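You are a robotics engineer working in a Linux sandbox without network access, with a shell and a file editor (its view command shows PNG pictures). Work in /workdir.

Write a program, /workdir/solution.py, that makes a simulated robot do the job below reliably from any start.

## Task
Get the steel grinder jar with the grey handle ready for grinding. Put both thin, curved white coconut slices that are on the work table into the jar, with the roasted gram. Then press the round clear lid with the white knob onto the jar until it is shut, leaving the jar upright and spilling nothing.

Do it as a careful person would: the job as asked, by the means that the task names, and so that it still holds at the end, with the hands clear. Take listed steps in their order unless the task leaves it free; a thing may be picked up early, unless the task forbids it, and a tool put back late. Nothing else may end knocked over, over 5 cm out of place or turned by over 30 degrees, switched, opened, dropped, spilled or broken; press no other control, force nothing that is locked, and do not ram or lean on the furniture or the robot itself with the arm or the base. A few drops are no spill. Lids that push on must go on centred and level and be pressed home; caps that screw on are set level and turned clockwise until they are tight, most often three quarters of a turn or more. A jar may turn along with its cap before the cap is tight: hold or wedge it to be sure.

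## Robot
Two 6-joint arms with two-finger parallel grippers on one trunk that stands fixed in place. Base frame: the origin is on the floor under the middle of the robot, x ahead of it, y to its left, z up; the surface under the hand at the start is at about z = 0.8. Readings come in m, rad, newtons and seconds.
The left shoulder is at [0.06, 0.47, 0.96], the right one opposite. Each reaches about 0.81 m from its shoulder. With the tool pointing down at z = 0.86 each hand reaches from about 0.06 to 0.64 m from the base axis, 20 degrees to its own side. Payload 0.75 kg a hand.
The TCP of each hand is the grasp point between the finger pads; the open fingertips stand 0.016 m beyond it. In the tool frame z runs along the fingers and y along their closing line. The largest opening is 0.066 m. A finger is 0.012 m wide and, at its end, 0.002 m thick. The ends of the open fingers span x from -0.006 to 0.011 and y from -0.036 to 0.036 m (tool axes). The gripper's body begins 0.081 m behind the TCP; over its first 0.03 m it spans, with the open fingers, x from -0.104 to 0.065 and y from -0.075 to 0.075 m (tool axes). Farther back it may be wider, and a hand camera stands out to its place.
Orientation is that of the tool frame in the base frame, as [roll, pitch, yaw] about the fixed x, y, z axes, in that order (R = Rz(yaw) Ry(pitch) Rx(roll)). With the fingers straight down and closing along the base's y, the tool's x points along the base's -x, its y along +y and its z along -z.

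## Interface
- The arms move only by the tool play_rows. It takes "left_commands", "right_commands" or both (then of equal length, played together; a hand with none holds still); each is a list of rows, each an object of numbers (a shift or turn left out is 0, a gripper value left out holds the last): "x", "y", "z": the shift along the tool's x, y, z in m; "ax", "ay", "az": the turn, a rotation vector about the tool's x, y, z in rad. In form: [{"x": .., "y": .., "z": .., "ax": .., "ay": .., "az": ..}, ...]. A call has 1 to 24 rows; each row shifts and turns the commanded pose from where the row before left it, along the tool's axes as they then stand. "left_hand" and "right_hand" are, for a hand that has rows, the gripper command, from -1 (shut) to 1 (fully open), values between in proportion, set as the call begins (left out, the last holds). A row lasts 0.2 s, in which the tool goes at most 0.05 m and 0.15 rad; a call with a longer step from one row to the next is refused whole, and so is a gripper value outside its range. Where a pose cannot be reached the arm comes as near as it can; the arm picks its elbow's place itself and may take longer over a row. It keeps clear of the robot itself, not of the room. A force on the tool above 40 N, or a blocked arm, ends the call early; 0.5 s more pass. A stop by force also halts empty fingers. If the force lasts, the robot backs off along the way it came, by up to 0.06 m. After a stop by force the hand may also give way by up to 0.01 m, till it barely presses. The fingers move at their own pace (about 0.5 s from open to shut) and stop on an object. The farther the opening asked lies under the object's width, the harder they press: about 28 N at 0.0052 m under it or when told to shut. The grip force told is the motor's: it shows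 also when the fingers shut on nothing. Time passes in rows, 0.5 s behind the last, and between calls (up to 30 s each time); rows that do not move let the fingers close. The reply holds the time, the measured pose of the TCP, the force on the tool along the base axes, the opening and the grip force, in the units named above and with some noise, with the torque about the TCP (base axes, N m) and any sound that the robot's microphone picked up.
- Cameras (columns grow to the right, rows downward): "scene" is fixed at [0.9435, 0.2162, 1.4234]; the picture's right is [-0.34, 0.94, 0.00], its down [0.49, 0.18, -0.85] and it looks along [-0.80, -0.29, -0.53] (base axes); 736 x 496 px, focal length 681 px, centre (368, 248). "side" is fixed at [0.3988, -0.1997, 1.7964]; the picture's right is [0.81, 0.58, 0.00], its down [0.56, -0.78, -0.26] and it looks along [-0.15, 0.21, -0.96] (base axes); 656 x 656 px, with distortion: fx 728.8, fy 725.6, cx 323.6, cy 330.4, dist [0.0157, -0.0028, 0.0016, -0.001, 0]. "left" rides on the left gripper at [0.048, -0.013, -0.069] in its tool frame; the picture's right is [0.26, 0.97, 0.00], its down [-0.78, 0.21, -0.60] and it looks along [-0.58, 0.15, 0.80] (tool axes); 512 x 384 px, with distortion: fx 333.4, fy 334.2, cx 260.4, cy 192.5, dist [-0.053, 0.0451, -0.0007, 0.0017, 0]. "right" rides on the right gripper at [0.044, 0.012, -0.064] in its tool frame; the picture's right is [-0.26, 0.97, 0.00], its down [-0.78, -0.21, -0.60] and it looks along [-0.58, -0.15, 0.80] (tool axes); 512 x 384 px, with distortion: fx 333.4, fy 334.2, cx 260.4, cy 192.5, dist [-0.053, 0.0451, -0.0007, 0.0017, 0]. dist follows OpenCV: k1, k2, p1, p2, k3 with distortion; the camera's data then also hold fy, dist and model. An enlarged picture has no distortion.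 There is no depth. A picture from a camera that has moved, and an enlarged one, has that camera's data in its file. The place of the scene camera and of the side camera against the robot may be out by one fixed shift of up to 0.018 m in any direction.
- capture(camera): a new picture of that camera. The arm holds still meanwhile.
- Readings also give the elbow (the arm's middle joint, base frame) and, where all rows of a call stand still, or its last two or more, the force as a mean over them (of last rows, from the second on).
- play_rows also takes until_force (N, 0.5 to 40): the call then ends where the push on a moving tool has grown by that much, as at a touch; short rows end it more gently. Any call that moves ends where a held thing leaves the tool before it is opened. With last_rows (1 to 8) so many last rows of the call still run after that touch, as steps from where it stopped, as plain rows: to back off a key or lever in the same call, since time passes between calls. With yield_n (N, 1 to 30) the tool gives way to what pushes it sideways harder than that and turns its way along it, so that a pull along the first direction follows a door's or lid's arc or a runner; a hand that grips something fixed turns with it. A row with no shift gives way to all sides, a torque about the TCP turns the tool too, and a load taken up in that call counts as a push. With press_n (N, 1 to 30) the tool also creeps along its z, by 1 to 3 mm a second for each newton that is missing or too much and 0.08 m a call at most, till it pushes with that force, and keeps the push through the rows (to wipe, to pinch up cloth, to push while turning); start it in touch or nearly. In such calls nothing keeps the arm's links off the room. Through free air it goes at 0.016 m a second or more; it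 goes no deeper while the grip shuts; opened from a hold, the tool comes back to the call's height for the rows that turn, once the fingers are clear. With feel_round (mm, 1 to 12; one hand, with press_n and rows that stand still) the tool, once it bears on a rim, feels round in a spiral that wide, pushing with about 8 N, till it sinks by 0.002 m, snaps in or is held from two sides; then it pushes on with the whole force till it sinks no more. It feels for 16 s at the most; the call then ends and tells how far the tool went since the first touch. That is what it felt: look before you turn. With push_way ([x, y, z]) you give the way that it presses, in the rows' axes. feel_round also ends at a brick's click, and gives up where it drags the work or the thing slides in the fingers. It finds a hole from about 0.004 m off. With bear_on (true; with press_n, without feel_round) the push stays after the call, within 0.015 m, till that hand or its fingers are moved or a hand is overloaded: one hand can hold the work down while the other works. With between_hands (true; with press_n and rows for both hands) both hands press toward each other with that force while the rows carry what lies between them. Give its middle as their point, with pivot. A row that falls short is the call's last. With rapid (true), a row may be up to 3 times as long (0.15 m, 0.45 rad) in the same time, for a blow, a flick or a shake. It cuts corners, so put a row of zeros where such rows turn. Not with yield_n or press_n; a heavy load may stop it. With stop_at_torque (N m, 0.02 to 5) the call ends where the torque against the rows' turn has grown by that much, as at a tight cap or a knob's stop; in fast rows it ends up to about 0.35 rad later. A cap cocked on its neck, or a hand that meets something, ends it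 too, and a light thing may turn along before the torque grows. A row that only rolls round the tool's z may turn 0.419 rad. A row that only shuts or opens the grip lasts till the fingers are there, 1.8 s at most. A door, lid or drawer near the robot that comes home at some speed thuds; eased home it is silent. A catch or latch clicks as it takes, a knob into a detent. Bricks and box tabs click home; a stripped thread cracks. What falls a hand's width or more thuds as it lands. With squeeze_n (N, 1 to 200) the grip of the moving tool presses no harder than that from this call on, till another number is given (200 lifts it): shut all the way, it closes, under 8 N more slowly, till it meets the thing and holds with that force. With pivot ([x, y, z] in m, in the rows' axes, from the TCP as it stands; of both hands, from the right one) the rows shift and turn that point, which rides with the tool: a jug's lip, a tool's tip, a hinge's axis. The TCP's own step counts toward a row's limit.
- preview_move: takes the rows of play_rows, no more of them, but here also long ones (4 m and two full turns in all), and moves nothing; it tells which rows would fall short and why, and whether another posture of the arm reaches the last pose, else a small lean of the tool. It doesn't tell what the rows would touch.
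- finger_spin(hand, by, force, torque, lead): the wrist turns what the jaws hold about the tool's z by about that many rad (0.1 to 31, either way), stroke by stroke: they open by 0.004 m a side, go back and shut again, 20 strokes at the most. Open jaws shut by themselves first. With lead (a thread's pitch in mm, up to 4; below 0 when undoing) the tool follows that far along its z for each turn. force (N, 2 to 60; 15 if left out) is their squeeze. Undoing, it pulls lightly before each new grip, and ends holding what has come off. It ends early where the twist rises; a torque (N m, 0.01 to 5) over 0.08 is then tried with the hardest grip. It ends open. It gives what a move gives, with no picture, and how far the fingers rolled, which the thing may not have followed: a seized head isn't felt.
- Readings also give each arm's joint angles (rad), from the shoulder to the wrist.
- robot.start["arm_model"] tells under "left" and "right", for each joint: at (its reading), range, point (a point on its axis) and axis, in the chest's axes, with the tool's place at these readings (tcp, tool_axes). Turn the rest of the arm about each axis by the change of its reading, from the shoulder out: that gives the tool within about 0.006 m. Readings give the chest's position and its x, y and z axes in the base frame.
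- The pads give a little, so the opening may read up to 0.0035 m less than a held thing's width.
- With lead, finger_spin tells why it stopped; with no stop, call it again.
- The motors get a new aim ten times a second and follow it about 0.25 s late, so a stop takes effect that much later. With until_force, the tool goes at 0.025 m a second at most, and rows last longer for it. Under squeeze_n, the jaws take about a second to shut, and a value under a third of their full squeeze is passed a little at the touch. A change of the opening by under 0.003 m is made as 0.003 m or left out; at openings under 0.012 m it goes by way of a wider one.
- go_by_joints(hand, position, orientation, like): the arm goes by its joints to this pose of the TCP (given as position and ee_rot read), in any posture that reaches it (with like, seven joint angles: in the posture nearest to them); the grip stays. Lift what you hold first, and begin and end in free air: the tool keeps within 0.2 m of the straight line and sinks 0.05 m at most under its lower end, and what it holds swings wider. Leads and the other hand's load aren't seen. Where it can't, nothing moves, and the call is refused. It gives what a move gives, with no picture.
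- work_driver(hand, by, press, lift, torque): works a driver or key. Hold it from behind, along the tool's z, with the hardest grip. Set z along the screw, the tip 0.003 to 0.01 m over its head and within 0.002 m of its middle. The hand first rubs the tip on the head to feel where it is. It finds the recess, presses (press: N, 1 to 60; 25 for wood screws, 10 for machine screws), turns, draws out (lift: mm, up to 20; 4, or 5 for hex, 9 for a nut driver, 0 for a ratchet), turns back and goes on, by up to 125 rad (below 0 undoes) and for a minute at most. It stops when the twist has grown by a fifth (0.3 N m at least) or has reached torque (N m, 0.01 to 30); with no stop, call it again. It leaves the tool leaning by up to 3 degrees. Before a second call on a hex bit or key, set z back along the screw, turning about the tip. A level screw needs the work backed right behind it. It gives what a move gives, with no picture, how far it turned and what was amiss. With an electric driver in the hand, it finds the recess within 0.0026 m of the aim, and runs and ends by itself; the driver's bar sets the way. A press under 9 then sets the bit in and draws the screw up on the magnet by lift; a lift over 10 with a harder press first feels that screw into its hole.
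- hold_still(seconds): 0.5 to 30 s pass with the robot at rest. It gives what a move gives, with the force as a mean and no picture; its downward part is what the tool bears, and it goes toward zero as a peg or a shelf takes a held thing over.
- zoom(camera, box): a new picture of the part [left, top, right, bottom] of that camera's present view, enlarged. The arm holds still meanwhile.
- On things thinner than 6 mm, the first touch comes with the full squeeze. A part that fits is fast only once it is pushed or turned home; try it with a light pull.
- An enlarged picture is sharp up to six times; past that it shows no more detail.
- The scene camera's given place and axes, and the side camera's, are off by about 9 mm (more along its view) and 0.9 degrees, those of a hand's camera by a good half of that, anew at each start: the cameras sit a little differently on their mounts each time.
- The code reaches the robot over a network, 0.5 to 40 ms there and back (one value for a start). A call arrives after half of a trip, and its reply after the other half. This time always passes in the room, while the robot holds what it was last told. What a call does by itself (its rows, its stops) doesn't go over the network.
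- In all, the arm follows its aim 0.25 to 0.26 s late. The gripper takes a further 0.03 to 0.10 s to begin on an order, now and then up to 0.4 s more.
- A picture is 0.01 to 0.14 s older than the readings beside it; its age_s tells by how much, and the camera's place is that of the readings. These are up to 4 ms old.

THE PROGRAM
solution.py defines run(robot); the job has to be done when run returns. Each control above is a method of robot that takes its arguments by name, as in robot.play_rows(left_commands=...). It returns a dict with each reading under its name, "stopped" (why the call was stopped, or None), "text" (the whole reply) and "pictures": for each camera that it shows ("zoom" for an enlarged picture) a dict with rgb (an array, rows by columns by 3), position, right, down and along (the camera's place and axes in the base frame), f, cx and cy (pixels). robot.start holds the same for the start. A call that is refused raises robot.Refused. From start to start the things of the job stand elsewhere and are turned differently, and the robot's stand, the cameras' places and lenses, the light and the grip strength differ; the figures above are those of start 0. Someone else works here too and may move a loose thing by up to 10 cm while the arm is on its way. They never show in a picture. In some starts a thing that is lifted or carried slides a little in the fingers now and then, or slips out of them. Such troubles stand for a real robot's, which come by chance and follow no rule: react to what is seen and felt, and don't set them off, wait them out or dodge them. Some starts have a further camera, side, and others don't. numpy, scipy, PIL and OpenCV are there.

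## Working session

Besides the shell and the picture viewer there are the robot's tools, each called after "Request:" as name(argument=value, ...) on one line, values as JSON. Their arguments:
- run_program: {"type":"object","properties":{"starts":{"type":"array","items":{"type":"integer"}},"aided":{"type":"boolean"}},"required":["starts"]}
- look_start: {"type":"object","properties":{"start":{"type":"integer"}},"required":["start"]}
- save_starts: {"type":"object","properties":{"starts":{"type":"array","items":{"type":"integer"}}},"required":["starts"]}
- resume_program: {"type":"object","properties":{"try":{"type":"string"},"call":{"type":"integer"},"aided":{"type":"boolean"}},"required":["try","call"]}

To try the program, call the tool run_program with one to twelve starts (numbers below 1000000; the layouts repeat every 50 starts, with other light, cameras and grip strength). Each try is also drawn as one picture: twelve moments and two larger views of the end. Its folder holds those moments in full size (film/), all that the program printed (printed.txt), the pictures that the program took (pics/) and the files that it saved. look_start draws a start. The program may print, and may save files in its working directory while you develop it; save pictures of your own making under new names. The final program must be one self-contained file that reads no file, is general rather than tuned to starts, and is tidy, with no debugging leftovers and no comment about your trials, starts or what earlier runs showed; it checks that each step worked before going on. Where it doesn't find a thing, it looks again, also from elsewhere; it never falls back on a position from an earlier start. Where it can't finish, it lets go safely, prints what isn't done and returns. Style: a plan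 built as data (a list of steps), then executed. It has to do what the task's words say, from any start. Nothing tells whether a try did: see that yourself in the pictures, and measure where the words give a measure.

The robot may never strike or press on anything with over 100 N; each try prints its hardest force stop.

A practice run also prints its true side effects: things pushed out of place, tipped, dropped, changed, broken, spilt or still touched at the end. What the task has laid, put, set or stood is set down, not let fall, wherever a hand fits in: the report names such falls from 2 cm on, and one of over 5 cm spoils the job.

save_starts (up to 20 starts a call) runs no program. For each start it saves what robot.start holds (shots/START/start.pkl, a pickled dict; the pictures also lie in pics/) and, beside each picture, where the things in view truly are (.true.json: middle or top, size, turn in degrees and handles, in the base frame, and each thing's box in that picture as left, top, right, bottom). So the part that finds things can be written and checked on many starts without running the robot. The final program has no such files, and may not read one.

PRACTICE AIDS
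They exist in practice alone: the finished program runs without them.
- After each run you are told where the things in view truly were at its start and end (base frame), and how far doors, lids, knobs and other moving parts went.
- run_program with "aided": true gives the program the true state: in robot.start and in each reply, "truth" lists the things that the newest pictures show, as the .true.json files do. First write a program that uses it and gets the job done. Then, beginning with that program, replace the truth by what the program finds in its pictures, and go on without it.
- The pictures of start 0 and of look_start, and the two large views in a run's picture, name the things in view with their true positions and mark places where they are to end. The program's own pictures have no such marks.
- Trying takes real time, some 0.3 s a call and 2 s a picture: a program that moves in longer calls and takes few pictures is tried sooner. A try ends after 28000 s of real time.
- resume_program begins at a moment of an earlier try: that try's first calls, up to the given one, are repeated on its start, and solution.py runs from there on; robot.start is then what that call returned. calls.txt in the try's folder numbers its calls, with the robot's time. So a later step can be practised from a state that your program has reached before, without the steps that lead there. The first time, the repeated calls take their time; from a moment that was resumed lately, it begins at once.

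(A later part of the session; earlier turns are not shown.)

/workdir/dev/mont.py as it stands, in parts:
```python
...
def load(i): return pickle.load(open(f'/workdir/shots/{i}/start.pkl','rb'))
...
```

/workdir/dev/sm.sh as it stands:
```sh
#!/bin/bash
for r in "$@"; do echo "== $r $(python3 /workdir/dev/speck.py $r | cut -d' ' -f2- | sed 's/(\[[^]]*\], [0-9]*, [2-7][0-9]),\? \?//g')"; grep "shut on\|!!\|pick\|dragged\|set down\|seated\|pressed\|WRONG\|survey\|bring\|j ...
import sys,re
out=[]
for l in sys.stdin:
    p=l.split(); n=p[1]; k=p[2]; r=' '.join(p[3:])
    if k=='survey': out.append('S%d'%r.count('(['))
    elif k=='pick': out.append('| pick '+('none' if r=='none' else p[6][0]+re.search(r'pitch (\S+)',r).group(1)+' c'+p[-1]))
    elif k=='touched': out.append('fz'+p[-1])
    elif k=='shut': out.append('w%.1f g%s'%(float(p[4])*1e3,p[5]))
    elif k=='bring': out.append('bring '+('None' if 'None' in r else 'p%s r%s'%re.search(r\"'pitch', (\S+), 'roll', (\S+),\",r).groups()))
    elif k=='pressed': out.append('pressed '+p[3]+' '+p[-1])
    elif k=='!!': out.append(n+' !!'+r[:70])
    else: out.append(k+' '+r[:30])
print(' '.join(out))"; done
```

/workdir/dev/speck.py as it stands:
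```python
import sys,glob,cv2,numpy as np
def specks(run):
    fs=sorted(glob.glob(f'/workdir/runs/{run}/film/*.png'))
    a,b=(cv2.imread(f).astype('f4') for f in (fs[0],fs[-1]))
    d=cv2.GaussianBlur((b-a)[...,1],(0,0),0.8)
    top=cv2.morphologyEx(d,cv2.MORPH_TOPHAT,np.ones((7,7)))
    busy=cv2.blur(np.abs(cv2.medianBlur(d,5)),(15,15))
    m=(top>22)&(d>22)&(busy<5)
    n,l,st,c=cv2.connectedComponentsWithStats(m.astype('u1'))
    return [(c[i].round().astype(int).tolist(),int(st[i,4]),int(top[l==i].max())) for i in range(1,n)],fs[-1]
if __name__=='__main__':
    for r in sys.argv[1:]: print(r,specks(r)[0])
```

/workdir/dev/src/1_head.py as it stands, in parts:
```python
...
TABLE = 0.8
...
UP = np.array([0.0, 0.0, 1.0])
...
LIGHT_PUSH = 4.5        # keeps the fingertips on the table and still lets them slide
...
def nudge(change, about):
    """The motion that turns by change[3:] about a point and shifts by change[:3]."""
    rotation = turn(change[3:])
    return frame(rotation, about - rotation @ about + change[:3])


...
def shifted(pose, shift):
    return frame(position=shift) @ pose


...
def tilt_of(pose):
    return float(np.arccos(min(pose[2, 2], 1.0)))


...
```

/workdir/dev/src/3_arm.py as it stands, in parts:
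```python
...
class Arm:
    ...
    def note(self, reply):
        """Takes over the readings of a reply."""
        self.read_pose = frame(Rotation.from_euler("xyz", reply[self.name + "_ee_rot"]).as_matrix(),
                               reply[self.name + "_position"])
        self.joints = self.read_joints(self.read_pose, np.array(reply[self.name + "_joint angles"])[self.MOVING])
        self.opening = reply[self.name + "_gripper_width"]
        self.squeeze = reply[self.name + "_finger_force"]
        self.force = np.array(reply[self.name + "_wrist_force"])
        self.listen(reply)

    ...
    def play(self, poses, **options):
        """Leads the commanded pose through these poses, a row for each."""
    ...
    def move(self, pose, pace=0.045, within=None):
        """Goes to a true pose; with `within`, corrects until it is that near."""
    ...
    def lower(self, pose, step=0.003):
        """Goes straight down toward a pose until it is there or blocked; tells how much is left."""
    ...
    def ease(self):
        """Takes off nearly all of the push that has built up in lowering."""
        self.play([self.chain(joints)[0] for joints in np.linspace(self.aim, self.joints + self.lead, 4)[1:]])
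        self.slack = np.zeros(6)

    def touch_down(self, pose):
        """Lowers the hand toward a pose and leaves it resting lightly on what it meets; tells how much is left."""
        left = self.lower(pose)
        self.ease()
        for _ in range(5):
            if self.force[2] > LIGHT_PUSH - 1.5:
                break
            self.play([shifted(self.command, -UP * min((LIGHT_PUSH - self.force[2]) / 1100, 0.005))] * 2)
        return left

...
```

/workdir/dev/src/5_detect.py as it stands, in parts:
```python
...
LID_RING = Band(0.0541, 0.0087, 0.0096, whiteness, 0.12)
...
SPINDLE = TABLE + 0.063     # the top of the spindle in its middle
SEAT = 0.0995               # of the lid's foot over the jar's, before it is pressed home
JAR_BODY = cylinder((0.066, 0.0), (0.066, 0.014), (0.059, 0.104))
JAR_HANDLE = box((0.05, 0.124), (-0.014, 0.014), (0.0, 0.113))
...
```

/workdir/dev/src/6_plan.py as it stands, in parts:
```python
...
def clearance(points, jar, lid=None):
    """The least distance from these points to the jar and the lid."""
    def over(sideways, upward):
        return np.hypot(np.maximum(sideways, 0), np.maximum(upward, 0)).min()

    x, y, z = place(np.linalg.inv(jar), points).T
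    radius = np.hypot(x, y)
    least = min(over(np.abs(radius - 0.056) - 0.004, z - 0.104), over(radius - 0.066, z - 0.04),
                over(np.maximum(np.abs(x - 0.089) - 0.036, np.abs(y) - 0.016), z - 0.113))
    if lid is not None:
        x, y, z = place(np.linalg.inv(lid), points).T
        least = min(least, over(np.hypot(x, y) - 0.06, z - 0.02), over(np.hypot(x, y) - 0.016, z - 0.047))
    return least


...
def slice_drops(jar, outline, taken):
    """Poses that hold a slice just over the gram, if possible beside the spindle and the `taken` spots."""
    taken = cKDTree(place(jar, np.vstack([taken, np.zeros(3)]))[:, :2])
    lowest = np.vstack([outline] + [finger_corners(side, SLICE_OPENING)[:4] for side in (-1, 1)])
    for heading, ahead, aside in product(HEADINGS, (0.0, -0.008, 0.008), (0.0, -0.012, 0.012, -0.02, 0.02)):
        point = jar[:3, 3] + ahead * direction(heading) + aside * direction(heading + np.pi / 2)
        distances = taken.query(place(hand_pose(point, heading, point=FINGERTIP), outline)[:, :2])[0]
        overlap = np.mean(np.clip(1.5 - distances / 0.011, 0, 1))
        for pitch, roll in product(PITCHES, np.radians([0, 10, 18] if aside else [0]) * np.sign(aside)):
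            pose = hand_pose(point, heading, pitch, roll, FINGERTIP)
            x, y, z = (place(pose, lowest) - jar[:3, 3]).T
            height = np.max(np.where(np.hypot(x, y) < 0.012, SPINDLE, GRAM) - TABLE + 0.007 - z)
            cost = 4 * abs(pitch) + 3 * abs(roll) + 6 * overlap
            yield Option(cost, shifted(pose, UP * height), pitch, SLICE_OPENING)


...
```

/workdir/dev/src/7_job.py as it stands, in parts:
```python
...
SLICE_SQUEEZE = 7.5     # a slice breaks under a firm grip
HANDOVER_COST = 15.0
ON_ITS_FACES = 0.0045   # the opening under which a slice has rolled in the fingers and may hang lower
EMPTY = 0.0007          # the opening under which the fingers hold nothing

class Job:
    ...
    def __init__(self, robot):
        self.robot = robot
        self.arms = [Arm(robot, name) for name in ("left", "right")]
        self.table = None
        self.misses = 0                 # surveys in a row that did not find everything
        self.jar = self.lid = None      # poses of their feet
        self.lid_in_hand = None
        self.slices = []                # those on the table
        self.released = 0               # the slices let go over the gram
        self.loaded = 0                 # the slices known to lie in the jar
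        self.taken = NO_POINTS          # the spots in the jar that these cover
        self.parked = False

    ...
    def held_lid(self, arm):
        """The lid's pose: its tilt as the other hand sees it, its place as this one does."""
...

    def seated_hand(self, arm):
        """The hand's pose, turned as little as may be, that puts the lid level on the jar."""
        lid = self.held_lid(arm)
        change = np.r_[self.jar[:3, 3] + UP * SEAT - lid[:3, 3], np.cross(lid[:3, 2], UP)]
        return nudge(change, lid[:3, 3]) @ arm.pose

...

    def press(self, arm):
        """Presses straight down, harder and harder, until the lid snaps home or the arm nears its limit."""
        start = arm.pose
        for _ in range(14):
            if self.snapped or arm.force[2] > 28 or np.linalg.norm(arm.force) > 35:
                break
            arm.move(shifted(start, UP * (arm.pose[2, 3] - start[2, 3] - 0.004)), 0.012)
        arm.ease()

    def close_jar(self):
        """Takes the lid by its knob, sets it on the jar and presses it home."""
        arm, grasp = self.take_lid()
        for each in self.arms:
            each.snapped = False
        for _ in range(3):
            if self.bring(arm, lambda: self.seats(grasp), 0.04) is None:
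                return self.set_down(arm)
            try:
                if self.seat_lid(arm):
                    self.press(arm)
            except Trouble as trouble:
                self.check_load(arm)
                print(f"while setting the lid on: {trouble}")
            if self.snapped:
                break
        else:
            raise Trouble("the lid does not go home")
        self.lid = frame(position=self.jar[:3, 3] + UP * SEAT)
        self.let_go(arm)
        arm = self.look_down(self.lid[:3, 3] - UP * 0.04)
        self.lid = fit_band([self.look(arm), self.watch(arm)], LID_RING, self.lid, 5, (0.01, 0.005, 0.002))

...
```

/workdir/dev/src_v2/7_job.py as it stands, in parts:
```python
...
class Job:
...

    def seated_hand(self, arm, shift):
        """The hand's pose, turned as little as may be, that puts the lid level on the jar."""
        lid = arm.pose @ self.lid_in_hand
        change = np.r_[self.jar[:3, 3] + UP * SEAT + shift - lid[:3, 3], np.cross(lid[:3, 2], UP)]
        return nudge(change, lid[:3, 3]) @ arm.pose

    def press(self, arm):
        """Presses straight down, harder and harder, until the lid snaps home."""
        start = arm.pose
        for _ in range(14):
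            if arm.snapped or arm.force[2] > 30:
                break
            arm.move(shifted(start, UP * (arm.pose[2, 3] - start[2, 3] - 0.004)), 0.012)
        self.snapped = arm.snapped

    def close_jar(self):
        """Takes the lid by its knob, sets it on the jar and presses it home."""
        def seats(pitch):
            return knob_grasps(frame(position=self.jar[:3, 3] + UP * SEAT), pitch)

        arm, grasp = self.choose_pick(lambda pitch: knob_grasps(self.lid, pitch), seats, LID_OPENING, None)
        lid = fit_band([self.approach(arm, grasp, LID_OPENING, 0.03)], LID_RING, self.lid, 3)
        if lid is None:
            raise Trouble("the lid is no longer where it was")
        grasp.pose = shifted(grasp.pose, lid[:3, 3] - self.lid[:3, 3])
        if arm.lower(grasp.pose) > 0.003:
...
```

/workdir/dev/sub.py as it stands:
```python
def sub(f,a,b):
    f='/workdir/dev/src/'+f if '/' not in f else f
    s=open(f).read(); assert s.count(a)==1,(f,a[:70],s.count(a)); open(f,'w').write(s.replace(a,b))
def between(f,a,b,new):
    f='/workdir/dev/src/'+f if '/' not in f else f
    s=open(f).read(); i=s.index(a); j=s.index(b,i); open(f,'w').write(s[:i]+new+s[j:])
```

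```bash
cd /workdir
python3 - <<'E'
import sys; sys.path.insert(0,'dev')
from sub import *
between('7_job.py','    def seated_hand(','    def press(','''    def seated_hand(self, arm, shift):
        """The hand's pose, turned as little as may be, that holds the lid level and so far off its seat."""
        lid = self.held_lid(arm)
        change = np.r_[self.jar[:3, 3] + UP * SEAT + shift - lid[:3, 3], np.cross(lid[:3, 2], UP)]
        return nudge(change, lid[:3, 3]) @ arm.pose

    def seat_lid(self, arm):
        """Lowers the lid until its skirt is inside the jar's rim; tells whether it got there.

        A lid that catches on the rim leans toward the side that it has to go to. One that stays
        level has met the latch.
        """
        aside = self.jar[:3, :3] @ self.lid_aim
        for height in (0.02, 0.011):
            arm.move(self.seated_hand(arm, aside + UP * height), 0.012, within=0.0015)
        arm.lower(self.seated_hand(arm, aside), 0.002)
        lid = np.linalg.inv(self.jar) @ self.held_lid(arm)
        if lid[2, 3] + LID_RING.radius * tilt_of(lid) < JAR_TOP - 0.0007:
            return True
        way = lid[:3, 2] * [1, 1, 0] if tilt_of(lid) > 0.025 else OFF_THE_LATCH
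        self.lid_aim = self.lid_aim + 0.001 * way / np.linalg.norm(way)
        arm.ease()
        return False

''')
sub('7_job.py','''        for each in self.arms:
            each.snapped = False
        for _ in range(3):''','''        self.lid_aim = OFF_THE_LATCH
        for each in self.arms:
            each.snapped = False
        for _ in range(5):''')
sub('7_job.py','''        self.lid_in_hand = None
''','''        self.lid_in_hand = None
        self.lid_aim = OFF_THE_LATCH    # where the lid is aimed, from the jar's middle
''')
sub('7_job.py','''HANDOVER_COST = 15.0
''','''HANDOVER_COST = 15.0
OFF_THE_LATCH = np.array([-0.0008, 0.0, 0.0])   # the latch stands close beside the lid's way down
''')
sub('5_detect.py','''SEAT = 0.0995 ''','''JAR_TOP = 0.104             # over the jar's foot
SEAT = 0.0995 ''')
sub('5_detect.py','(0.059, 0.104))','(0.059, JAR_TOP))')
sub('6_plan.py','z - 0.104)','z - JAR_TOP)')
sub('6_plan.py','''for side in (-1, 1)])
    for heading, ahead''','''for side in (-1, 1)])
    margins = np.where(np.arange(len(lowest)) < len(outline), 0.003, 0.007)
    for heading, ahead''')
sub('6_plan.py','- TABLE + 0.007 - z)','- TABLE + margins - z)')
sub('3_arm.py','''np.array(reply[self.name + "_wrist_force"])''','''np.array(reply.get(self.name + "_mean force", reply[self.name + "_wrist_force"]))''')
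sub('3_arm.py','''        for _ in range(5):
            if self.force[2] > LIGHT_PUSH - 1.5:
                break
            self.play([shifted(self.command, -UP * min((LIGHT_PUSH - self.force[2]) / 1100, 0.005))] * 2)
        return left''','''        deeper = 0.0
        for _ in range(6):
            self.play([shifted(self.command, -UP * deeper)] * 5)
            if self.force[2] > LIGHT_PUSH - 1.5:
                break
            deeper = min((LIGHT_PUSH - self.force[2]) / 1100, 0.005)
        return left''')
import pickle
D=pickle.load(open('runs/036_start20/replies.pkl','rb'))
for i in (103,104,105,106,107): print(i,{k:v for k,v in D[i].items() if 'force' in k})
E
dev/build.sh dbg
```

```text
103 {'left_wrist_force': [-0.4, 0.8, 0.5], 'left_finger_force': 0.0, 'right_wrist_force': [5.5, 3.4, 2.8], 'right_finger_force': 0.1}
104 {'left_wrist_force': [-0.6, 0.7, -0.5], 'left_finger_force': 0.1, 'right_wrist_force': [-3.7, -1.4, 2.5], 'right_finger_force': 0.1}
105 {'left_wrist_force': [-0.7, -0.4, -0.1], 'left_finger_force': 0.1, 'right_wrist_force': [6.4, 4.9, 3.3], 'right_finger_force': 0.0}
106 {'left_wrist_force': [-1.0, 0.0, -0.3], 'left_mean force': [-0.41, 0.38, -0.01], 'left_finger_force': 0.0, 'right_wrist_force': [8.4, 6.1, 4.8], 'right_mean force': [-4.61, -2.65, 2.33], 'right_finger_force': 26.6}
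107 {'left_wrist_force': [-1.0, 0.8, 0.3], 'left_finger_force': 0.0, 'right_wrist_force': [-0.7, 0.0, -7.9], 'right_finger_force': 26.5}
```

Request:
run_program(starts=[2,5,14,15,17,22,23,25,27,29], aided=true)

```text
start 2: the program ran to its end; ended at 592 s after 293 calls; force stops 0; side effects: coconut broken; coconut slice was let fall 2 cm into its place; picture: runs/037_start2/film.png
truly, at the start (base frame, m): coconut slice middle [0.428, -0.155, 0.803], turned -58.0 degrees; grinder jar middle [0.387, 0.001, 0.856], turned 178.0 degrees; coconut slice middle [0.305, -0.11, 0.803], turned -114.0 degrees; lid latch middle [0.46, -0.002, 0.904], slid to 0.0 (shut 0.0, open 0.009); jar spindle middle [0.364, 0.002, 0.831], turned to -0.0 degrees (shut 0.0, open 360.0); grinder jar lid middle [0.39, 0.15, 0.823], turned -90.0 degrees
truly, at the end (base frame, m): coconut slice middle [0.378, 0.017, 0.857], turned -67.0 degrees; grinder jar middle [0.387, 0.001, 0.856], turned 178.0 degrees; coconut slice middle [0.356, 0.024, 0.859], turned -99.0 degrees; dough ball middle [0.549, -0.536, 0.816]; dough ball middle [0.555, -0.46, 0.816]; small steel plate middle [0.575, -0.5, 0.809], turned -90.0 degrees
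truly, parts that move: lid latch slides from 0 (shut) to 9 (open) mm: 0 at the start, 0 to 0 on the way, 0 at the end; jar spindle turns from 0 (shut) to 360 (open) degrees: -0 at the start, -0 to -0 on the way, 0 at the end
Done: both slices are in the jar and its lid is shut.

start 5: the program ran to its end; ended at 847 s after 421 calls; force stops 0; side effects: none; picture: runs/037_start5/film.png
truly, at the start (base frame, m): coconut slice middle [0.478, -0.08, 0.803], turned 108.0 degrees; grinder jar middle [0.383, 0.1, 0.856], turned 180.0 degrees; coconut slice middle [0.42, -0.163, 0.803], turned -75.0 degrees; lid latch middle [0.456, 0.1, 0.904], slid to 0.0 (shut 0.0, open 0.009); jar spindle middle [0.36, 0.1, 0.831], turned to -0.0 degrees (shut 0.0, open 360.0); grinder jar lid middle [0.44, 0.25, 0.823], turned -90.0 degrees
truly, at the end (base frame, m): coconut slice middle [0.38, 0.093, 0.858], turned 86.0 degrees; grinder jar middle [0.381, 0.102, 0.856], turned 179.0 degrees; coconut slice middle [0.347, 0.115, 0.857], turned -163.0 degrees; dough ball middle [0.599, -0.436, 0.816]; grinder jar lid middle [0.358, 0.102, 0.922], turned -105.0 degrees
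truly, parts that move: lid latch slides from 0 (shut) to 9 (open) mm: 0 at the start, 0 to 0 on the way, 0 at the end; jar spindle turns from 0 (shut) to 360 (open) degrees: -0 at the start, -0 to -0 on the way, -0 at the end; pulse button slides from 0 (shut) to 4 (open) mm: -0 at the start, -0 to -0 on the way, -0 at the end
put the first slice into the jar: the right arm was stopped in row 10 (right hand): the held thing left the tool; the commanded pose is now the measured one
put the second slice into the jar: the right arm was stopped in row 5 (right hand): the held thing left the tool; the commanded pose is now the measured one
put the second slice into the jar: the fingers have missed the slice
Done: both slices are in the jar and its lid is shut.

start 14: the program ran to its end; ended at 653 s after 334 calls; force stops 0; side effects: none; picture: runs/037_start14/film.png
truly, at the start (base frame, m): coconut slice middle [0.465, -0.186, 0.803], turned 36.0 degrees; grinder jar middle [0.444, -0.036, 0.856], turned 128.0 degrees; coconut slice middle [0.287, -0.211, 0.803], turned -123.0 degrees; lid latch middle [0.489, -0.094, 0.904], slid to 0.0 (shut 0.0, open 0.009); jar spindle middle [0.43, -0.018, 0.831], turned to -0.0 degrees (shut 0.0, open 360.0); grinder jar lid middle [0.39, 0.2, 0.823], turned -90.0 degrees
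truly, at the end (base frame, m): coconut slice middle [0.41, -0.012, 0.858], turned 15.0 degrees; grinder jar middle [0.444, -0.036, 0.856], turned 128.0 degrees; coconut slice middle [0.436, 0.007, 0.856], turned 112.0 degrees; dough ball middle [0.549, -0.486, 0.816]; dough ball middle [0.555, -0.41, 0.816]; steel bowl middle [0.565, 0.55, 0.828], turned -90.0 degrees; small steel plate middle [0.575, -0.45, 0.809], turned -90.0 degrees; dough ball middle [0.614, -0.451, 0.817]
truly, parts that move: lid latch slides from 0 (shut) to 9 (open) mm: 0 at the start, 0 to 0 on the way, 0 at the end; jar spindle turns from 0 (shut) to 360 (open) degrees: -0 at the start, -0 to -0 on the way, 0 at the end; pulse button slides from 0 (shut) to 4 (open) mm: -0 at the start, -0 to -0 on the way, -0 at the end
put the first slice into the jar: the right arm was stopped in row 3 (right hand): the held thing left the tool; the commanded pose is now the measured one
put the second slice into the jar: the right arm was stopped in row 7 (right hand): the held thing left the tool; the commanded pose is now the measured one
Done: both slices are in the jar and its lid is shut.

start 15: the program ran to its end; ended at 319 s after 187 calls; force stops 0; side effects: coconut slice was let fall 2 cm into its place; picture: runs/037_start15/film.png
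truly, at the start (base frame, m): coconut slice middle [0.498, -0.131, 0.803], turned -67.0 degrees; grinder jar middle [0.283, -0.159, 0.856], turned 166.0 degrees; coconut slice middle [0.369, -0.325, 0.803], turned 2.0 degrees; lid latch middle [0.354, -0.177, 0.904], slid to 0.0 (shut 0.0, open 0.009); jar spindle middle [0.261, -0.154, 0.831], turned to -0.0 degrees (shut 0.0, open 360.0); kitchen scale tare button middle [0.517, 0.605, 0.819], slid to -0.0 (shut 0.0, open 0.002); steel bowl middle [0.565, 0.45, 0.828], turned -90.0 degrees
truly, at the end (base frame, m): coconut slice middle [0.283, -0.145, 0.858], turned -42.0 degrees; grinder jar middle [0.285, -0.159, 0.856], turned 167.0 degrees; coconut slice middle [0.258, -0.176, 0.858], turned 29.0 degrees; kitchen scale tare button middle [0.517, 0.605, 0.819], slid to -0.0 (shut 0.0, open 0.002); lid latch middle [0.356, -0.176, 0.904], slid to 0.0 (shut 0.0, open 0.009); grinder jar lid middle [0.262, -0.154, 0.922], turned -89.0 degrees; dough ball middle [0.555, -0.51, 0.816]; steel bowl middle [0.565, 0.45, 0.828], turned -90.0 degrees; dough ball middle [0.549, -0.586, 0.816]; small steel plate middle [0.575, -0.55, 0.809], turned -90.0 degrees; jar spindle middle [0.262, -0.154, 0.831], turned to -0.0 degrees (shut 0.0, open 360.0)
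truly, parts that move: lid latch slides from 0 (shut) to 9 (open) mm: 0 at the start, 0 to 0 on the way, 0 at the end; jar spindle turns from 0 (shut) to 360 (open) degrees: -0 at the start, -0 to -0 on the way, -0 at the end; kitchen scale tare button slides from 0 (shut) to 2 (open) mm: -0 at the start, -0 to -0 on the way, -0 at the end; pulse button slides from 0 (shut) to 4 (open) mm: -0 at the start, -0 to -0 on the way, -0 at the end; speed dial turns from 0 (shut) to 135 (open) degrees: 0 at the start, 0 to 0 on the way, 0 at the end; drive coupler turns from 0 (shut) to 360 (open) degrees: -0 at the start, -0 to -0 on the way, -0 at the end
Done: both slices are in the jar and its lid is shut.

start 17: the program ran to its end; ended at 885 s after 451 calls; force stops 0; side effects: none; picture: runs/037_start17/film.png
truly, at the start (base frame, m): coconut slice middle [0.476, -0.035, 0.803], turned -79.0 degrees; grinder jar middle [0.316, 0.05, 0.856], turned -179.0 degrees; coconut slice middle [0.419, -0.204, 0.803], turned 47.0 degrees; lid latch middle [0.389, 0.051, 0.904], slid to 0.0 (shut 0.0, open 0.009); jar spindle middle [0.293, 0.049, 0.831], turned to -0.0 degrees (shut 0.0, open 360.0); grinder jar lid middle [0.39, 0.2, 0.823], turned -90.0 degrees
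truly, at the end (base frame, m): coconut slice middle [0.299, 0.042, 0.859], turned 39.0 degrees; grinder jar middle [0.315, 0.051, 0.856], turned -180.0 degrees; coconut slice middle [0.282, 0.062, 0.858], turned 58.0 degrees; dough ball middle [0.549, -0.486, 0.816]; dough ball middle [0.555, -0.41, 0.816]; steel bowl middle [0.565, 0.55, 0.828], turned -90.0 degrees; small steel plate middle [0.575, -0.45, 0.809], turned -90.0 degrees; dough ball middle [0.614, -0.451, 0.817]
truly, parts that move: lid latch slides from 0 (shut) to 9 (open) mm: 0 at the start, 0 to 0 on the way, 0 at the end; jar spindle turns from 0 (shut) to 360 (open) degrees: -0 at the start, -0 to -0 on the way, -0 at the end
put the first slice into the jar: the right arm was stopped in row 5 (right hand): the held thing left the tool; the commanded pose is now the measured one
put the second slice into the jar: the jar is no longer in sight
Done: both slices are in the jar and its lid is shut.

start 22: the program ran to its end; ended at 499 s after 276 calls; force stops 0; side effects: coconut slice was let fall 2 cm into its place; picture: runs/037_start22/film.png
truly, at the start (base frame, m): coconut slice middle [0.436, -0.186, 0.803], turned 130.0 degrees; grinder jar middle [0.363, 0.06, 0.856], turned -179.0 degrees; coconut slice middle [0.361, -0.057, 0.803], turned 92.0 degrees; lid latch middle [0.436, 0.061, 0.904], slid to 0.0 (shut 0.0, open 0.009); jar spindle middle [0.34, 0.06, 0.831], turned to -0.0 degrees (shut 0.0, open 360.0); grinder jar lid middle [0.39, 0.2, 0.823], turned -90.0 degrees
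truly, at the end (base frame, m): coconut slice middle [0.326, 0.064, 0.858], turned -133.0 degrees; grinder jar middle [0.362, 0.062, 0.856], turned -179.0 degrees; coconut slice middle [0.363, 0.073, 0.858], turned 147.0 degrees; dough ball middle [0.549, -0.486, 0.816]; steel bowl middle [0.565, 0.55, 0.828], turned -90.0 degrees; dough ball middle [0.555, -0.41, 0.816]; small steel plate middle [0.575, -0.45, 0.809], turned -90.0 degrees
truly, parts that move: lid latch slides from 0 (shut) to 9 (open) mm: 0 at the start, 0 to 0 on the way, 0 at the end; jar spindle turns from 0 (shut) to 360 (open) degrees: -0 at the start, -0 to -0 on the way, -0 at the end; pulse button slides from 0 (shut) to 4 (open) mm: -0 at the start, -0 to -0 on the way, -0 at the end
Done: both slices are in the jar and its lid is shut.

start 23: the program ran to its end; ended at 308 s after 193 calls; force stops 0; side effects: coconut slice was let fall 2 cm into its place; picture: runs/037_start23/film.png
truly, at the start (base frame, m): coconut slice middle [0.416, 0.072, 0.803], turned 41.0 degrees; grinder jar middle [0.269, 0.069, 0.856], turned 77.0 degrees; coconut slice middle [0.403, 0.008, 0.803], turned 176.0 degrees; lid latch middle [0.252, -0.002, 0.904], slid to 0.0 (shut 0.0, open 0.009); grinder jar lid middle [0.39, 0.25, 0.823], turned -90.0 degrees; jar spindle middle [0.274, 0.091, 0.831], turned to -0.0 degrees (shut 0.0, open 360.0); tablespoon middle [0.621, -0.095, 0.809], turned -101.0 degrees
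truly, at the end (base frame, m): coconut slice middle [0.253, 0.113, 0.858], turned 42.0 degrees; grinder jar middle [0.268, 0.071, 0.856], turned 78.0 degrees; coconut slice middle [0.297, 0.107, 0.858], turned 128.0 degrees; dough ball middle [0.549, -0.436, 0.816]; dough ball middle [0.555, -0.36, 0.816]; small steel plate middle [0.575, -0.4, 0.809], turned -90.0 degrees; grinder jar lid middle [0.273, 0.093, 0.922], turned -121.0 degrees
truly, parts that move: lid latch slides from 0 (shut) to 9 (open) mm: 0 at the start, 0 to 0 on the way, 0 at the end; jar spindle turns from 0 (shut) to 360 (open) degrees: -0 at the start, -0 to -0 on the way, -0 at the end
Done: both slices are in the jar and its lid is shut.

start 25: the program ran to its end; ended at 1167 s after 568 calls; force stops 0; side effects: coconut broken; picture: runs/037_start25/film.png
truly, at the start (base frame, m): coconut slice middle [0.523, -0.091, 0.803], turned -23.0 degrees; grinder jar middle [0.362, 0.084, 0.856], turned 16.0 degrees; coconut slice middle [0.228, 0.011, 0.803], turned 110.0 degrees; lid latch middle [0.292, 0.064, 0.904], slid to 0.0 (shut 0.0, open 0.009); grinder jar lid middle [0.39, 0.25, 0.823], turned -90.0 degrees; jar spindle middle [0.384, 0.091, 0.831], turned to -0.0 degrees (shut 0.0, open 360.0); tablespoon middle [0.621, -0.095, 0.809], turned -101.0 degrees
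truly, at the end (base frame, m): coconut slice middle [0.379, 0.103, 0.86], turned -149.0 degrees; grinder jar middle [0.362, 0.086, 0.856], turned 17.0 degrees; coconut slice middle [0.404, 0.115, 0.855], turned -75.0 degrees; dough ball middle [0.549, -0.436, 0.816]; steel bowl middle [0.565, 0.6, 0.828], turned -90.0 degrees; dough ball middle [0.555, -0.36, 0.816]; small steel plate middle [0.575, -0.4, 0.809], turned -90.0 degrees; kitchen scale tare button middle [0.517, 0.755, 0.819], slid to -0.0 (shut 0.0, open 0.002); dough ball middle [0.614, -0.401, 0.817]
truly, parts that move: lid latch slides from 0 (shut) to 9 (open) mm: 0 at the start, 0 to 0 on the way, 0 at the end; jar spindle turns from 0 (shut) to 360 (open) degrees: -0 at the start, -0 to 0.1 on the way, 0.1 at the end; kitchen scale tare button slides from 0 (shut) to 2 (open) mm: -0 at the start, -0 to -0 on the way, -0 at the end
put the first slice into the jar: the right arm was stopped in row 7 (right hand): the held thing left the tool; the commanded pose is now the measured one
put the first slice into the jar: the right arm was stopped in row 4 (right hand): the held thing left the tool; the commanded pose is now the measured one
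put the first slice into the jar: the left arm was stopped in row 5 (left hand): the held thing left the tool; the commanded pose is now the measured one
put the second slice into the jar: the right arm was stopped in row 5 (right hand): the held thing left the tool; the commanded pose is now the measured one
Done: both slices are in the jar and its lid is shut.

start 27: the program ran to its end; ended at 1404 s after 557 calls; force stops 0; side effects: none; picture: runs/037_start27/film.png
truly, at the start (base frame, m): coconut slice middle [0.411, -0.23, 0.803], turned 103.0 degrees; grinder jar middle [0.456, -0.031, 0.856], turned 92.0 degrees; coconut slice middle [0.286, -0.255, 0.803], turned 178.0 degrees; lid latch middle [0.458, -0.104, 0.904], slid to 0.0 (shut 0.0, open 0.009); grinder jar lid middle [0.39, 0.15, 0.823], turned -90.0 degrees; jar spindle middle [0.455, -0.008, 0.831], turned to -0.0 degrees (shut 0.0, open 360.0)
truly, at the end (base frame, m): coconut slice middle [0.477, 0.009, 0.857], turned 139.0 degrees; grinder jar middle [0.456, -0.031, 0.856], turned 92.0 degrees; coconut slice middle [0.111, -0.112, 0.047], turned 36.0 degrees; dough ball middle [0.549, -0.536, 0.816]; kitchen scale tare button middle [0.517, 0.655, 0.819], slid to -0.0 (shut 0.0, open 0.002); dough ball middle [0.555, -0.46, 0.816]; steel bowl middle [0.565, 0.5, 0.828], turned -90.0 degrees; small steel plate middle [0.575, -0.5, 0.809], turned -90.0 degrees; dough ball middle [0.614, -0.501, 0.817]
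truly, parts that move: lid latch slides from 0 (shut) to 9 (open) mm: 0 at the start, 0 to 0 on the way, 0 at the end; jar spindle turns from 0 (shut) to 360 (open) degrees: -0 at the start, -0 to -0 on the way, -0 at the end; kitchen scale tare button slides from 0 (shut) to 2 (open) mm: -0 at the start, -0 to -0 on the way, -0 at the end; pulse button slides from 0 (shut) to 4 (open) mm: -0 at the start, -0 to -0 on the way, -0 at the end; speed dial turns from 0 (shut) to 135 (open) degrees: 0 at the start, 0 to 0 on the way, 0 at the end; drive coupler turns from 0 (shut) to 360 (open) degrees: -0 at the start, -0 to -0 on the way, -0 at the end
put the first slice into the jar: the right arm was stopped in row 7 (right hand): the held thing left the tool; the commanded pose is now the measured one
put the second slice into the jar: no slice is in sight on the table
put the second slice into the jar: no slice is in sight on the table
put the second slice into the jar: the slice is no longer where it was
put the second slice into the jar: no slice is in sight on the table
put the second slice into the jar: no slice is in sight on the table
put the second slice into the jar: the slice is no longer where it was
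put the second slice into the jar: no slice is in sight on the table
put the second slice into the jar: no slice is in sight on the table
Not done: put the second slice into the jar; press the lid shut; take the hands clear.

start 29: the program ran to its end; ended at 335 s after 199 calls; force stops 0; side effects: none; picture: runs/037_start29/film.png
truly, at the start (base frame, m): coconut slice middle [0.373, -0.006, 0.803], turned -101.0 degrees; grinder jar middle [0.333, 0.1, 0.856], turned 180.0 degrees; coconut slice middle [0.26, -0.078, 0.803], turned 44.0 degrees; lid latch middle [0.406, 0.1, 0.904], slid to 0.0 (shut 0.0, open 0.009); jar spindle middle [0.31, 0.1, 0.831], turned to -0.0 degrees (shut 0.0, open 360.0); grinder jar lid middle [0.39, 0.25, 0.823], turned -90.0 degrees; tablespoon middle [0.621, -0.095, 0.809], turned -101.0 degrees
truly, at the end (base frame, m): coconut slice middle [0.335, 0.097, 0.857], turned 106.0 degrees; grinder jar middle [0.332, 0.101, 0.856], turned 179.0 degrees; coconut slice middle [0.292, 0.1, 0.859], turned 93.0 degrees; dough ball middle [0.549, -0.436, 0.816]; steel bowl middle [0.565, 0.6, 0.828], turned -90.0 degrees; dough ball middle [0.555, -0.36, 0.816]; small steel plate middle [0.575, -0.4, 0.809], turned -90.0 degrees; grinder jar lid middle [0.309, 0.101, 0.922], turned -105.0 degrees
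truly, parts that move: lid latch slides from 0 (shut) to 9 (open) mm: 0 at the start, 0 to 0 on the way, 0 at the end; jar spindle turns from 0 (shut) to 360 (open) degrees: -0 at the start, -0 to -0 on the way, 0 at the end
Done: both slices are in the jar and its lid is shut.
```

```bash
cd /workdir
dev/sm.sh 037_start{2,5,14,15,17,22,23,25,27,29} | sed 's/the right arm was stopped in//g; s/(right hand): the held t[a-z ]*/LOST/g' | cut -c1-900; python3 dev/lids.py 037
```

```text
== 037_start2 []
S2 | pick r0 c0.4 fz3.96 w6.0 g12.4 bring p0 r18 in jar: seen 0 true 1 WRONG in jar: seen 0 true 1 WRONG S1 | pick r0 c3.3 fz5.98 w6.3 g26.3 bring p0 r-10 in jar: seen 1 true 2 WRONG S0 | pick l-10 c0.5 bring p-10 r0 seated True pressed True -7.3]
== 037_start5 []
S2 | pick r0 c0.1 fz3.79 w9.0 g7.2 #67 !!bring  row 10 LOSTS2 | pick r0 c0.3 fz3.38 w8.5 g16.0 bring p19 r18 | pick r0 c1.1 fz3.22 w7.0 g8.2 S1 | pick none | pick r10 c2.2 fz4.03 #268 !!pinch the fingers have missed the slice #268 !!drag_slice the fingers have missed the slice S1 | pick r0 c0.3 fz4.83 w5.8 g8.9 bring p19 r-18 | pick l0 c0.0 bring p0 r0 seated True pressed True 1.2]
== 037_start14 [([361, 306], 12, 134)]
S2 | pick r0 c0.1 fz6.65 w8.8 g9.5 S2 | pick r0 c0.1 fz8.48 w8.8 g10.7 bring p0 r18 | pick r0 c1.9 fz4.4 w8.4 g12.2 S1 | pick r0 c4.6 fz5.97 w6.0 g7.5 bring p0 r-10 | pick l-20 c1.1 bring p-20 r0 seated True pressed True -0.2]
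== 037_start15 []
S2 | pick r0 c0.2 fz4.36 w9.4 g5.3 bring p0 r-10 | pick r0 c0.2 fz3.88 w7.4 g18.8 bring p0 r18 | pick r-30 c1.9 bring p-30 r0 seated True pressed True 3.2]
== 037_start17 []
S2 | pick none | pick r20 c2.3 fz3.42 w5.4 g9.3 #67 !!drag_slice  row 5 LOSTS2 | pick r0 c0.1 fz4.02 w9.0 g10.6 bring p0 r18 | pick none | pick r-10 c1.4 fz3.65 w7.0 g4.6 dragged  S1 | pick r0 c0.5 fz4.07 w7.0 g7.1 bring p10 r-18 #279 !!check_jar the jar is no longer in sight set down S1 | pick r0 c0.2 fz5.48 w6.4 g6.7 bring p10 r-18 in jar: seen 3 true 2 WRONG | pick l0 c0.0 bring p0 r0 seated True pressed True -6.5]
== 037_start22 []
S2 | pick none | pick r10 c0.9 fz4.22 w9.1 g9.7 dragged  S2 | pick r0 c0.5 fz3.59 w9.5 g8.4 bring p0 r18 | pick r0 c0.3 fz4.74 w7.3 g14.9 bring p0 r18 | pick l0 c0.0 bring p0 r0 seated True pressed True -5.2]
== 037_start23 []
S2 | pick l0 c1.1 fz9.09 w8.9 g13.3 bring p0 r10 | pick l0 c1.2 fz3.44 w6.0 g21.1 bring p0 r10 | pick l0 c0.0 bring p0 r0 seated True pressed True 0.7]
== 037_start25 []
S2 | pick r0 c4.8 fz5.71 w9.9 g7.2 S2 | pick none | pick r20 c2.2 fz5.72 w5.8 g6.8 #147 !!drag_slice  row 4 LOSTS2 | pick l0 c2.6 fz3.35 w6.1 g7.9 S2 | pick l0 c3.2 fz4.74 w7.4 g12.1 bring p0 r10 | pick none | pick r-10 c1.2 fz3.29 w7.4 g6.8 dragged  S1 | pick r0 c0.2 fz6.45 w6.1 g8.2 S1 | pick r0 c0.2 fz5.29 w6.1 g8.0 bring p20 r10 | pick l0 c0.0 bring p0 r0 seated True pressed True -9.1]
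== 037_start27 [([309, 264], 15, 97)]
S2 | pick r0 c0.3 fz13.37 fz3.27 w8.1 g12.5 #77 !!bring  row 7 LOSTS1 | pick r0 c0.3 fz5.33 w6.2 g20.0 bring p0 r-18 S0 S1 | pick l0 c1.4 #285 !!pinch the slice is no longer where it was S0 S0 S1 | pick l0 c2.6 #449 !!pinch the slice is no longer where it was S0 S0
== 037_start29 [([397, 262], 18, 130), ]
S2 | pick r0 c7.9 fz3.71 w6.4 g12.5 bring p10 r-18 | pick l0 c0.8 fz9.17 w8.3 g16.3 bring p0 r-18 | pick l0 c0.0 bring p0 r0 seated True pressed True -3.1]
037_start14 (-2.1,-1.0 z100.1 t3.2,0.4) sT snap F14.2 pT
037_start15 (-0.9,0.2 z99.8 t0.3,-0.1) sT snap F18.5 pT
037_start17 (-0.6,0.3 z99.1 t-0.1,-0.0) sT snap F10.7 pT
037_start2 (-3.0,-1.0 z99.3 t-0.3,-0.2) sT snap F14.3 pT
037_start22 (-1.2,0.6 z99.9 t-0.1,-0.1) sT snap F12.1 pT
037_start23 (-2.5,-1.8 z99.0 t0.3,0.3) sT snap F17.7 pT
037_start25 (-1.2,0.6 z99.2 t0.8,0.4) sT snap F12.8 pT
037_start29 (-1.1,-0.1 z99.2 t-0.4,-0.0) sT snap F12.8 pT
037_start5 (-1.1,0.6 z99.6 t0.0,0.2) sT snap F0.8 pT
```

```bash
cd /workdir && f(){ awk -v pat="$2" '/touched/{c=0;on=1} on&&!/ look |  fit /{print; c++} c>'$3'||/left the tool/{on=0}' runs/$1/log.txt | sed 's/truth coconut slice/T/; s/stopped in//; s/(right hand).*//; s/(left hand).*//' | cut -c1-105; }; f 037_start25 x 12 | head -90
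```

```text
 150.2 #65 touched [-0.5  2.6  0.8] 5.71
 152.7 #66      r [495.7 -91.  814.7] F [6.97 6.01 4.76] w 0.0099 g 7.2  
 152.7 #66       T0.052 [ 0.524 -0.09   0.805] 38 -16.0
 152.7 #66 shut on 0.0099 7.2
 154.2 #67      r [495.6 -90.6 824.2] F [-7.6 -7.2 -5.3] w 0.0099 g 6.3  
 154.2 #67       T0.052 [ 0.524 -0.09   0.814] 38 -17.0
 155.1 #68      r [494.3 -92.1 821.4] F [25.6 23.6 -3.8] w 0.0099 g 7.0  
 155.1 #68       T0.052 [ 0.523 -0.092  0.811] 38 -16.0
 156.2 #69      r [495.7 -91.9 827. ] F [16.1 14.5 -5.2] w 0.0099 g 6.4  
 156.2 #69       T0.052 [ 0.524 -0.091  0.817] 38 -16.0
 158.0 #70      r [491.1 -95.6 870.4] F [ 2.  3. -8.] w 0.0099 g 6.3  
 158.0 #70       T0.052 [ 0.52  -0.095  0.86 ] 38 -16.0
 160.4 #71      r [ 474.4 -112.6  960.7] F [10.7  9.2  5.1] w 0.0003 g 0.0  row 7 
 313.2 #139 touched [0.  0.4 1.5] 5.72
 315.7 #140      r [217.3  12.6 817.9] F [-0.28 -1.72  4.78] w 0.0058 g 6.8  
 315.7 #140       T0.043 [0.227 0.011 0.804] 15 107.0
 315.7 #140 shut on 0.0058 6.8
 317.6 #141      r [222.3   5.5 817.7] F [ 2.3 15.3 -1.7] w 0.0058 g 7.2  
 317.6 #141       T0.043 [0.232 0.004 0.804] 13 105.0
 319.4 #142      r [230.8  -7.9 819.2] F [ 1.6 14.1 -2.7] w 0.0048 g 5.9  
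 319.4 #142       T0.043 [ 0.241 -0.01   0.803] 8 105.0
 321.8 #143      r [239.8 -24.3 819.8] F [ 3.1 16.3  0.8] w 0.0045 g 5.8  
 321.8 #143       T0.043 [ 0.249 -0.026  0.803] 8 104.0
 323.5 #144      r [247.6 -31.3 820.9] F [-4.1 -8.2 -0.5] w 0.0 g 26.3  row 4 
 481.0 #212 touched [ 1.  -3.   1.3] 3.35
 483.6 #213      l [246.8 -41.3 815.8] F [-1.48  4.85  4.16] w 0.0061 g 7.9  
 483.6 #213       T0.043 [ 0.255 -0.031  0.803] 4 102.0
 483.6 #213 shut on 0.0061 7.9
 486.0 #214      l [245.7 -38.7 822.5] F [-4.9 10.2 -1.7] w 0.0 g 25.2  row 5 
 632.1 #275 touched [ 0.1 -0.4  0.8] 4.74
 634.6 #276      l [238.3 -17.1 814.5] F [0.1  0.68 0.88] w 0.0074 g 12.1  
 634.6 #276       T0.043 [ 0.247 -0.005  0.802] 176 -94.0
 634.6 #276 shut on 0.0074 12.1
 636.2 #277      l [237.1 -14.6 821.7] F [-1.3  1.2 -8.7] w 0.0074 g 12.4  
 636.2 #277       T0.043 [ 0.245 -0.002  0.809] 176 -94.0
 637.3 #278      l [239.  -17.4 828.4] F [ 1.2  0.3 -7.6] w 0.0074 g 11.9  
 637.3 #278       T0.043 [ 0.247 -0.006  0.816] 176 -94.0
 639.0 #279      l [238.5 -16.2 871.5] F [-0.3  3.7 -9.4] w 0.007 g 11.7  
 639.0 #279       T0.043 [ 0.247 -0.005  0.858] 170 -93.0
 640.9 #280      l [238.9 -18.  961.5] F [-0.9  2.7 -9.5] w 0.007 g 11.7  
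 640.9 #280       T0.043 [ 0.248 -0.007  0.948] 170 -93.0
 642.8 #281      r [ 380.2 -149.2 1116.9] F [2.3 2.1 7.3] w 0.0659 g 0.0  
 701.0 #325 touched [2.2 1.5 1.5] 3.29
 703.3 #326      r [ 558.1 -142.9  815.8] F [-6.27 -3.85  1.74] w 0.0074 g 6.8  
 703.3 #326       T0.052 [ 0.567 -0.142  0.806] 11 -170.0
 703.3 #326 shut on 0.0074 6.8
 705.0 #327      r [ 547.6 -148.9  815.7] F [22.4 15.1 -0.6] w 0.0074 g 6.6  
 705.0 #327       T0.052 [ 0.556 -0.148  0.806] 11 -170.0
 706.5 #328      r [ 532.8 -153.1  815.4] F [20.7 13.7 -0.8] w 0.0074 g 7.1  
 706.5 #328       T0.052 [ 0.542 -0.152  0.806] 11 -171.0
 708.0 #329      r [ 520.2 -156.   815.6] F [20.5 14.7 -0.5] w 0.0074 g 6.6  
 708.0 #329       T0.052 [ 0.529 -0.155  0.806] 11 -170.0
 709.6 #330      r [ 507.5 -160.2  815.6] F [19.3 13.3 -0.7] w 0.0074 g 6.8  
 709.6 #330       T0.052 [ 0.517 -0.159  0.806] 11 -170.0
 711.1 #331      r [ 494.1 -165.   815.4] F [17.1 12.9 -1.3] w 0.0074 g 7.1  
 884.6 #407 touched [-0.  -0.5  1. ] 6.45
 887.3 #408      r [ 458.8 -180.8  815.5] F [4.94 3.55 5.86] w 0.0061 g 8.2  
 887.3 #408       T0.052 [ 0.466 -0.181  0.804] 10 -176.0
 887.3 #408 shut on 0.0061 8.2
 889.3 #409      r [ 456.2 -182.1  819.3] F [ 6.3  6.  -0.1] w 0.0 g 20.9  row 5 
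1058.3 #485 touched [ 0.3 -0.2  1.2] 5.29
1060.9 #486      r [ 458.9 -182.1  815.7] F [2.84 1.51 6.05] w 0.0061 g 8.0  
1060.9 #486       T0.052 [ 0.466 -0.182  0.804] 12 -179.0
1060.9 #486 shut on 0.0061 8.0
1062.4 #487      r [ 455.2 -183.7  818. ] F [ 3.8  3.5 -8.2] w 0.0058 g 7.4  
1062.4 #487       T0.052 [ 0.463 -0.183  0.806] 14 -179.0
1063.7 #488      r [ 458.2 -182.3  828.4] F [-0.5 -1.4 -9.3] w 0.0058 g 7.0  
1063.7 #488       T0.052 [ 0.466 -0.182  0.816] 14 -179.0
1065.4 #489      r [ 456.9 -182.4  872.1] F [ 0.1 -0.4 -9.3] w 0.0058 g 7.5  
1065.4 #489       T0.052 [ 0.465 -0.182  0.86 ] 14 -178.0
1067.5 #490      r [ 456.7 -183.1  963.7] F [-0.4 -0.3 -8.7] w 0.0058 g 7.4  
1067.5 #490       T0.052 [ 0.465 -0.183  0.952] 15 -179.0
1072.4 #491      r [363.3  72.4 983.7] F [-14.3 -25.1  -6.2] w 0.0058 g 6.8  
```

```bash
cd /workdir && cat > dev/lost.py <<'E'
import glob,re,sys,numpy as np
for f in sorted(glob.glob('runs/*/log.txt')):
    if not any(f[5:].startswith(a) for a in sys.argv[1:]): continue
    L=open(f).read().split('\n'); hist=[]; tr={}; pend=None
    for l in L:
        m=re.search(r'truth coconut slice0.0(\d)\d \[(.*?)\] (\S+)',l)
        if m:
            c=np.array(m.group(2).split(),float); k=m.group(1)
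            if pend and k==pend[0] and c[2]<0.87 and (len(pend)<3 or abs(pend[2]-c).max()>0.002) : pend=pend[:2]+[c]
            tr[k]=(c,m.group(3))
        m=re.search(r'#(\d+) +([lr]) \[(.*?)\] F \[(.*?)\] w (\S+) g (\S+)',l)
        if m:
            p=np.array(m.group(3).split(),float); w=float(m.group(5))*1e3
            if pend and int(m.group(1))>pend[1][0]+6:
                print(pend[1][1],'lands',(pend[2]*1e3).round() if len(pend)>2 else '?'); pend=None
            if 'left the tool' in l and hist:
                k=min(tr,key=lambda k:np.linalg.norm(tr[k][0][:2]*1e3-hist[-1][1][:2])) if tr else '?'
                h=[x for x in hist[-6:] if x[0]==m.group(2) and x[2]<12]
                pend=[k,(int(m.group(1)),'%s #%s k%s '%(f.split('/')[1].replace('start',''),m.group(1),k)+' '.join('z%.0f w%.1f g%.0f'%(x[1][2],x[2],x[3]) for x in h[-3:])+' | at %s row %s w%.1f g%s'%(p.round(),re.search(r'row (\d+)',l).group(1),w,m.group(6)))]
            hist.append((m.group(2),p,w,float(m.group(6))))
E
python3 dev/lost.py 031 032 036 037 | cut -c1-170
```

```text
031_4 #107 k5 z817 w5.3 g9 | at [456. -52. 819.] row 5 w0.0 g20.1 lands [474. -38. 803.]
031_4 #183 k5 z819 w5.5 g5 z819 w5.5 g5 z819 w5.5 g6 | at [416. -98. 820.] row 5 w0.0 g17.6 lands [435. -93. 803.]
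031_5 #64 k4 z827 w8.5 g7 z882 w8.5 g8 z990 w8.5 g8 | at [ 371.   40. 1014.] row 13 w0.0 g5.5 lands [416. -23. 801.]
031_5 #134 k4 z827 w9.0 g8 z880 w9.0 g8 z991 w8.8 g8 | at [ 368.   52. 1002.] row 13 w0.0 g1.0 lands [502. -93. 805.]
032_0 #107 k4 z826 w8.5 g12 z964 w8.5 g12 z966 w8.5 g11 | at [ 333. -293.  967.] row 15 w0.0 g12.7 lands [ 441. -277.  803.]
032_11 #110 k4 z816 w7.8 g12 z816 w7.2 g18 z816 w6.0 g7 | at [347. -93. 825.] row 5 w0.0 g26.3 lands [337. -84. 802.]
032_12 #62 k4 z815 w7.0 g18 z815 w7.2 g8 | at [ 447. -177.  821.] row 5 w0.0 g13.8 lands ?
032_13 #64 k5 z825 w7.5 g7 z966 w7.5 g7 z968 w7.5 g7 | at [ 373. -326.  968.] row 9 w0.0 g12.0 lands [ 393. -285.  803.]
032_13 #93 k4 z964 w9.6 g7 z967 w9.6 g7 z967 w9.3 g7 | at [ 402. -234.  965.] row 12 w0.0 g0.1 lands [ 516. -232.  801.]
032_5 #90 k4 z964 w9.2 g5 z966 w9.2 g5 z966 w9.2 g5 | at [ 378. -310.  969.] row 7 w0.0 g0.1 lands [ 342. -475.  803.]
032_6 #67 k5 z822 w7.5 g11 z967 w7.5 g11 z970 w7.5 g11 | at [ 387. -278.  968.] row 14 w0.0 g16.4 lands [ 432. -228.  803.]
032_8 #102 k4 z815 w8.8 g12 z818 w8.8 g11 z821 w8.8 g12 | at [ 505. -155.  962.] row 12 w0.0 g10.6 lands [ 444. -216.  801.]
036_24 #64 k4 z817 w8.2 g8 z818 w8.2 g7 z818 w7.8 g6 | at [ 277. -190.  820.] row 5 w0.0 g0.8 lands [ 275. -183.  803.]
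037_14 #64 k4 z815 w8.8 g10 z824 w8.8 g9 z830 w8.8 g10 | at [ 285. -216.  846.] row 3 w0.0 g9.2 lands [ 303. -247.  801.]
037_14 #180 k5 z817 w8.0 g12 z831 w8.0 g12 z873 w8.0 g12 | at [ 460. -197.  964.] row 7 w0.0 g17.8 lands [ 527. -186.  803.]
037_17 #64 k5 z818 w5.4 g9 z818 w5.4 g9 | at [453. -54. 817.] row 5 w0.0 g21.7 lands [472. -43. 803.]
037_25 #71 k5 z821 w9.9 g7 z827 w9.9 g6 z870 w9.9 g6 | at [ 474. -113.  961.] row 7 w0.3 g0.0 lands [ 566. -142.  803.]
037_25 #144 k4 z818 w5.8 g7 z819 w4.8 g6 z820 w4.5 g6 | at [248. -31. 821.] row 4 w0.0 g26.3 lands [255. -31. 802.]
037_25 #214 k4 z816 w6.1 g8 | at [246. -39. 822.] row 5 w0.0 g25.2 lands [246.  -4. 802.]
037_25 #409 k5 z816 w6.1 g8 | at [ 456. -182.  819.] row 5 w0.0 g20.9 lands [ 465. -180.  803.]
037_27 #77 k4 z832 w7.0 g9 z874 w7.0 g9 z964 w7.0 g8 | at [ 336. -171.  970.] row 7 w0.0 g16.8 lands [ 111. -112.   47.]
037_5 #67 k4 z830 w9.0 g7 z874 w9.0 g7 z963 w8.8 g7 | at [402. -42. 983.] row 10 w0.0 g0.9 lands [394. -75. 801.]
037_5 #188 k5 z816 w7.0 g8 | at [485. -78. 825.] row 5 w0.0 g7.7 lands [497. -70. 803.]
```

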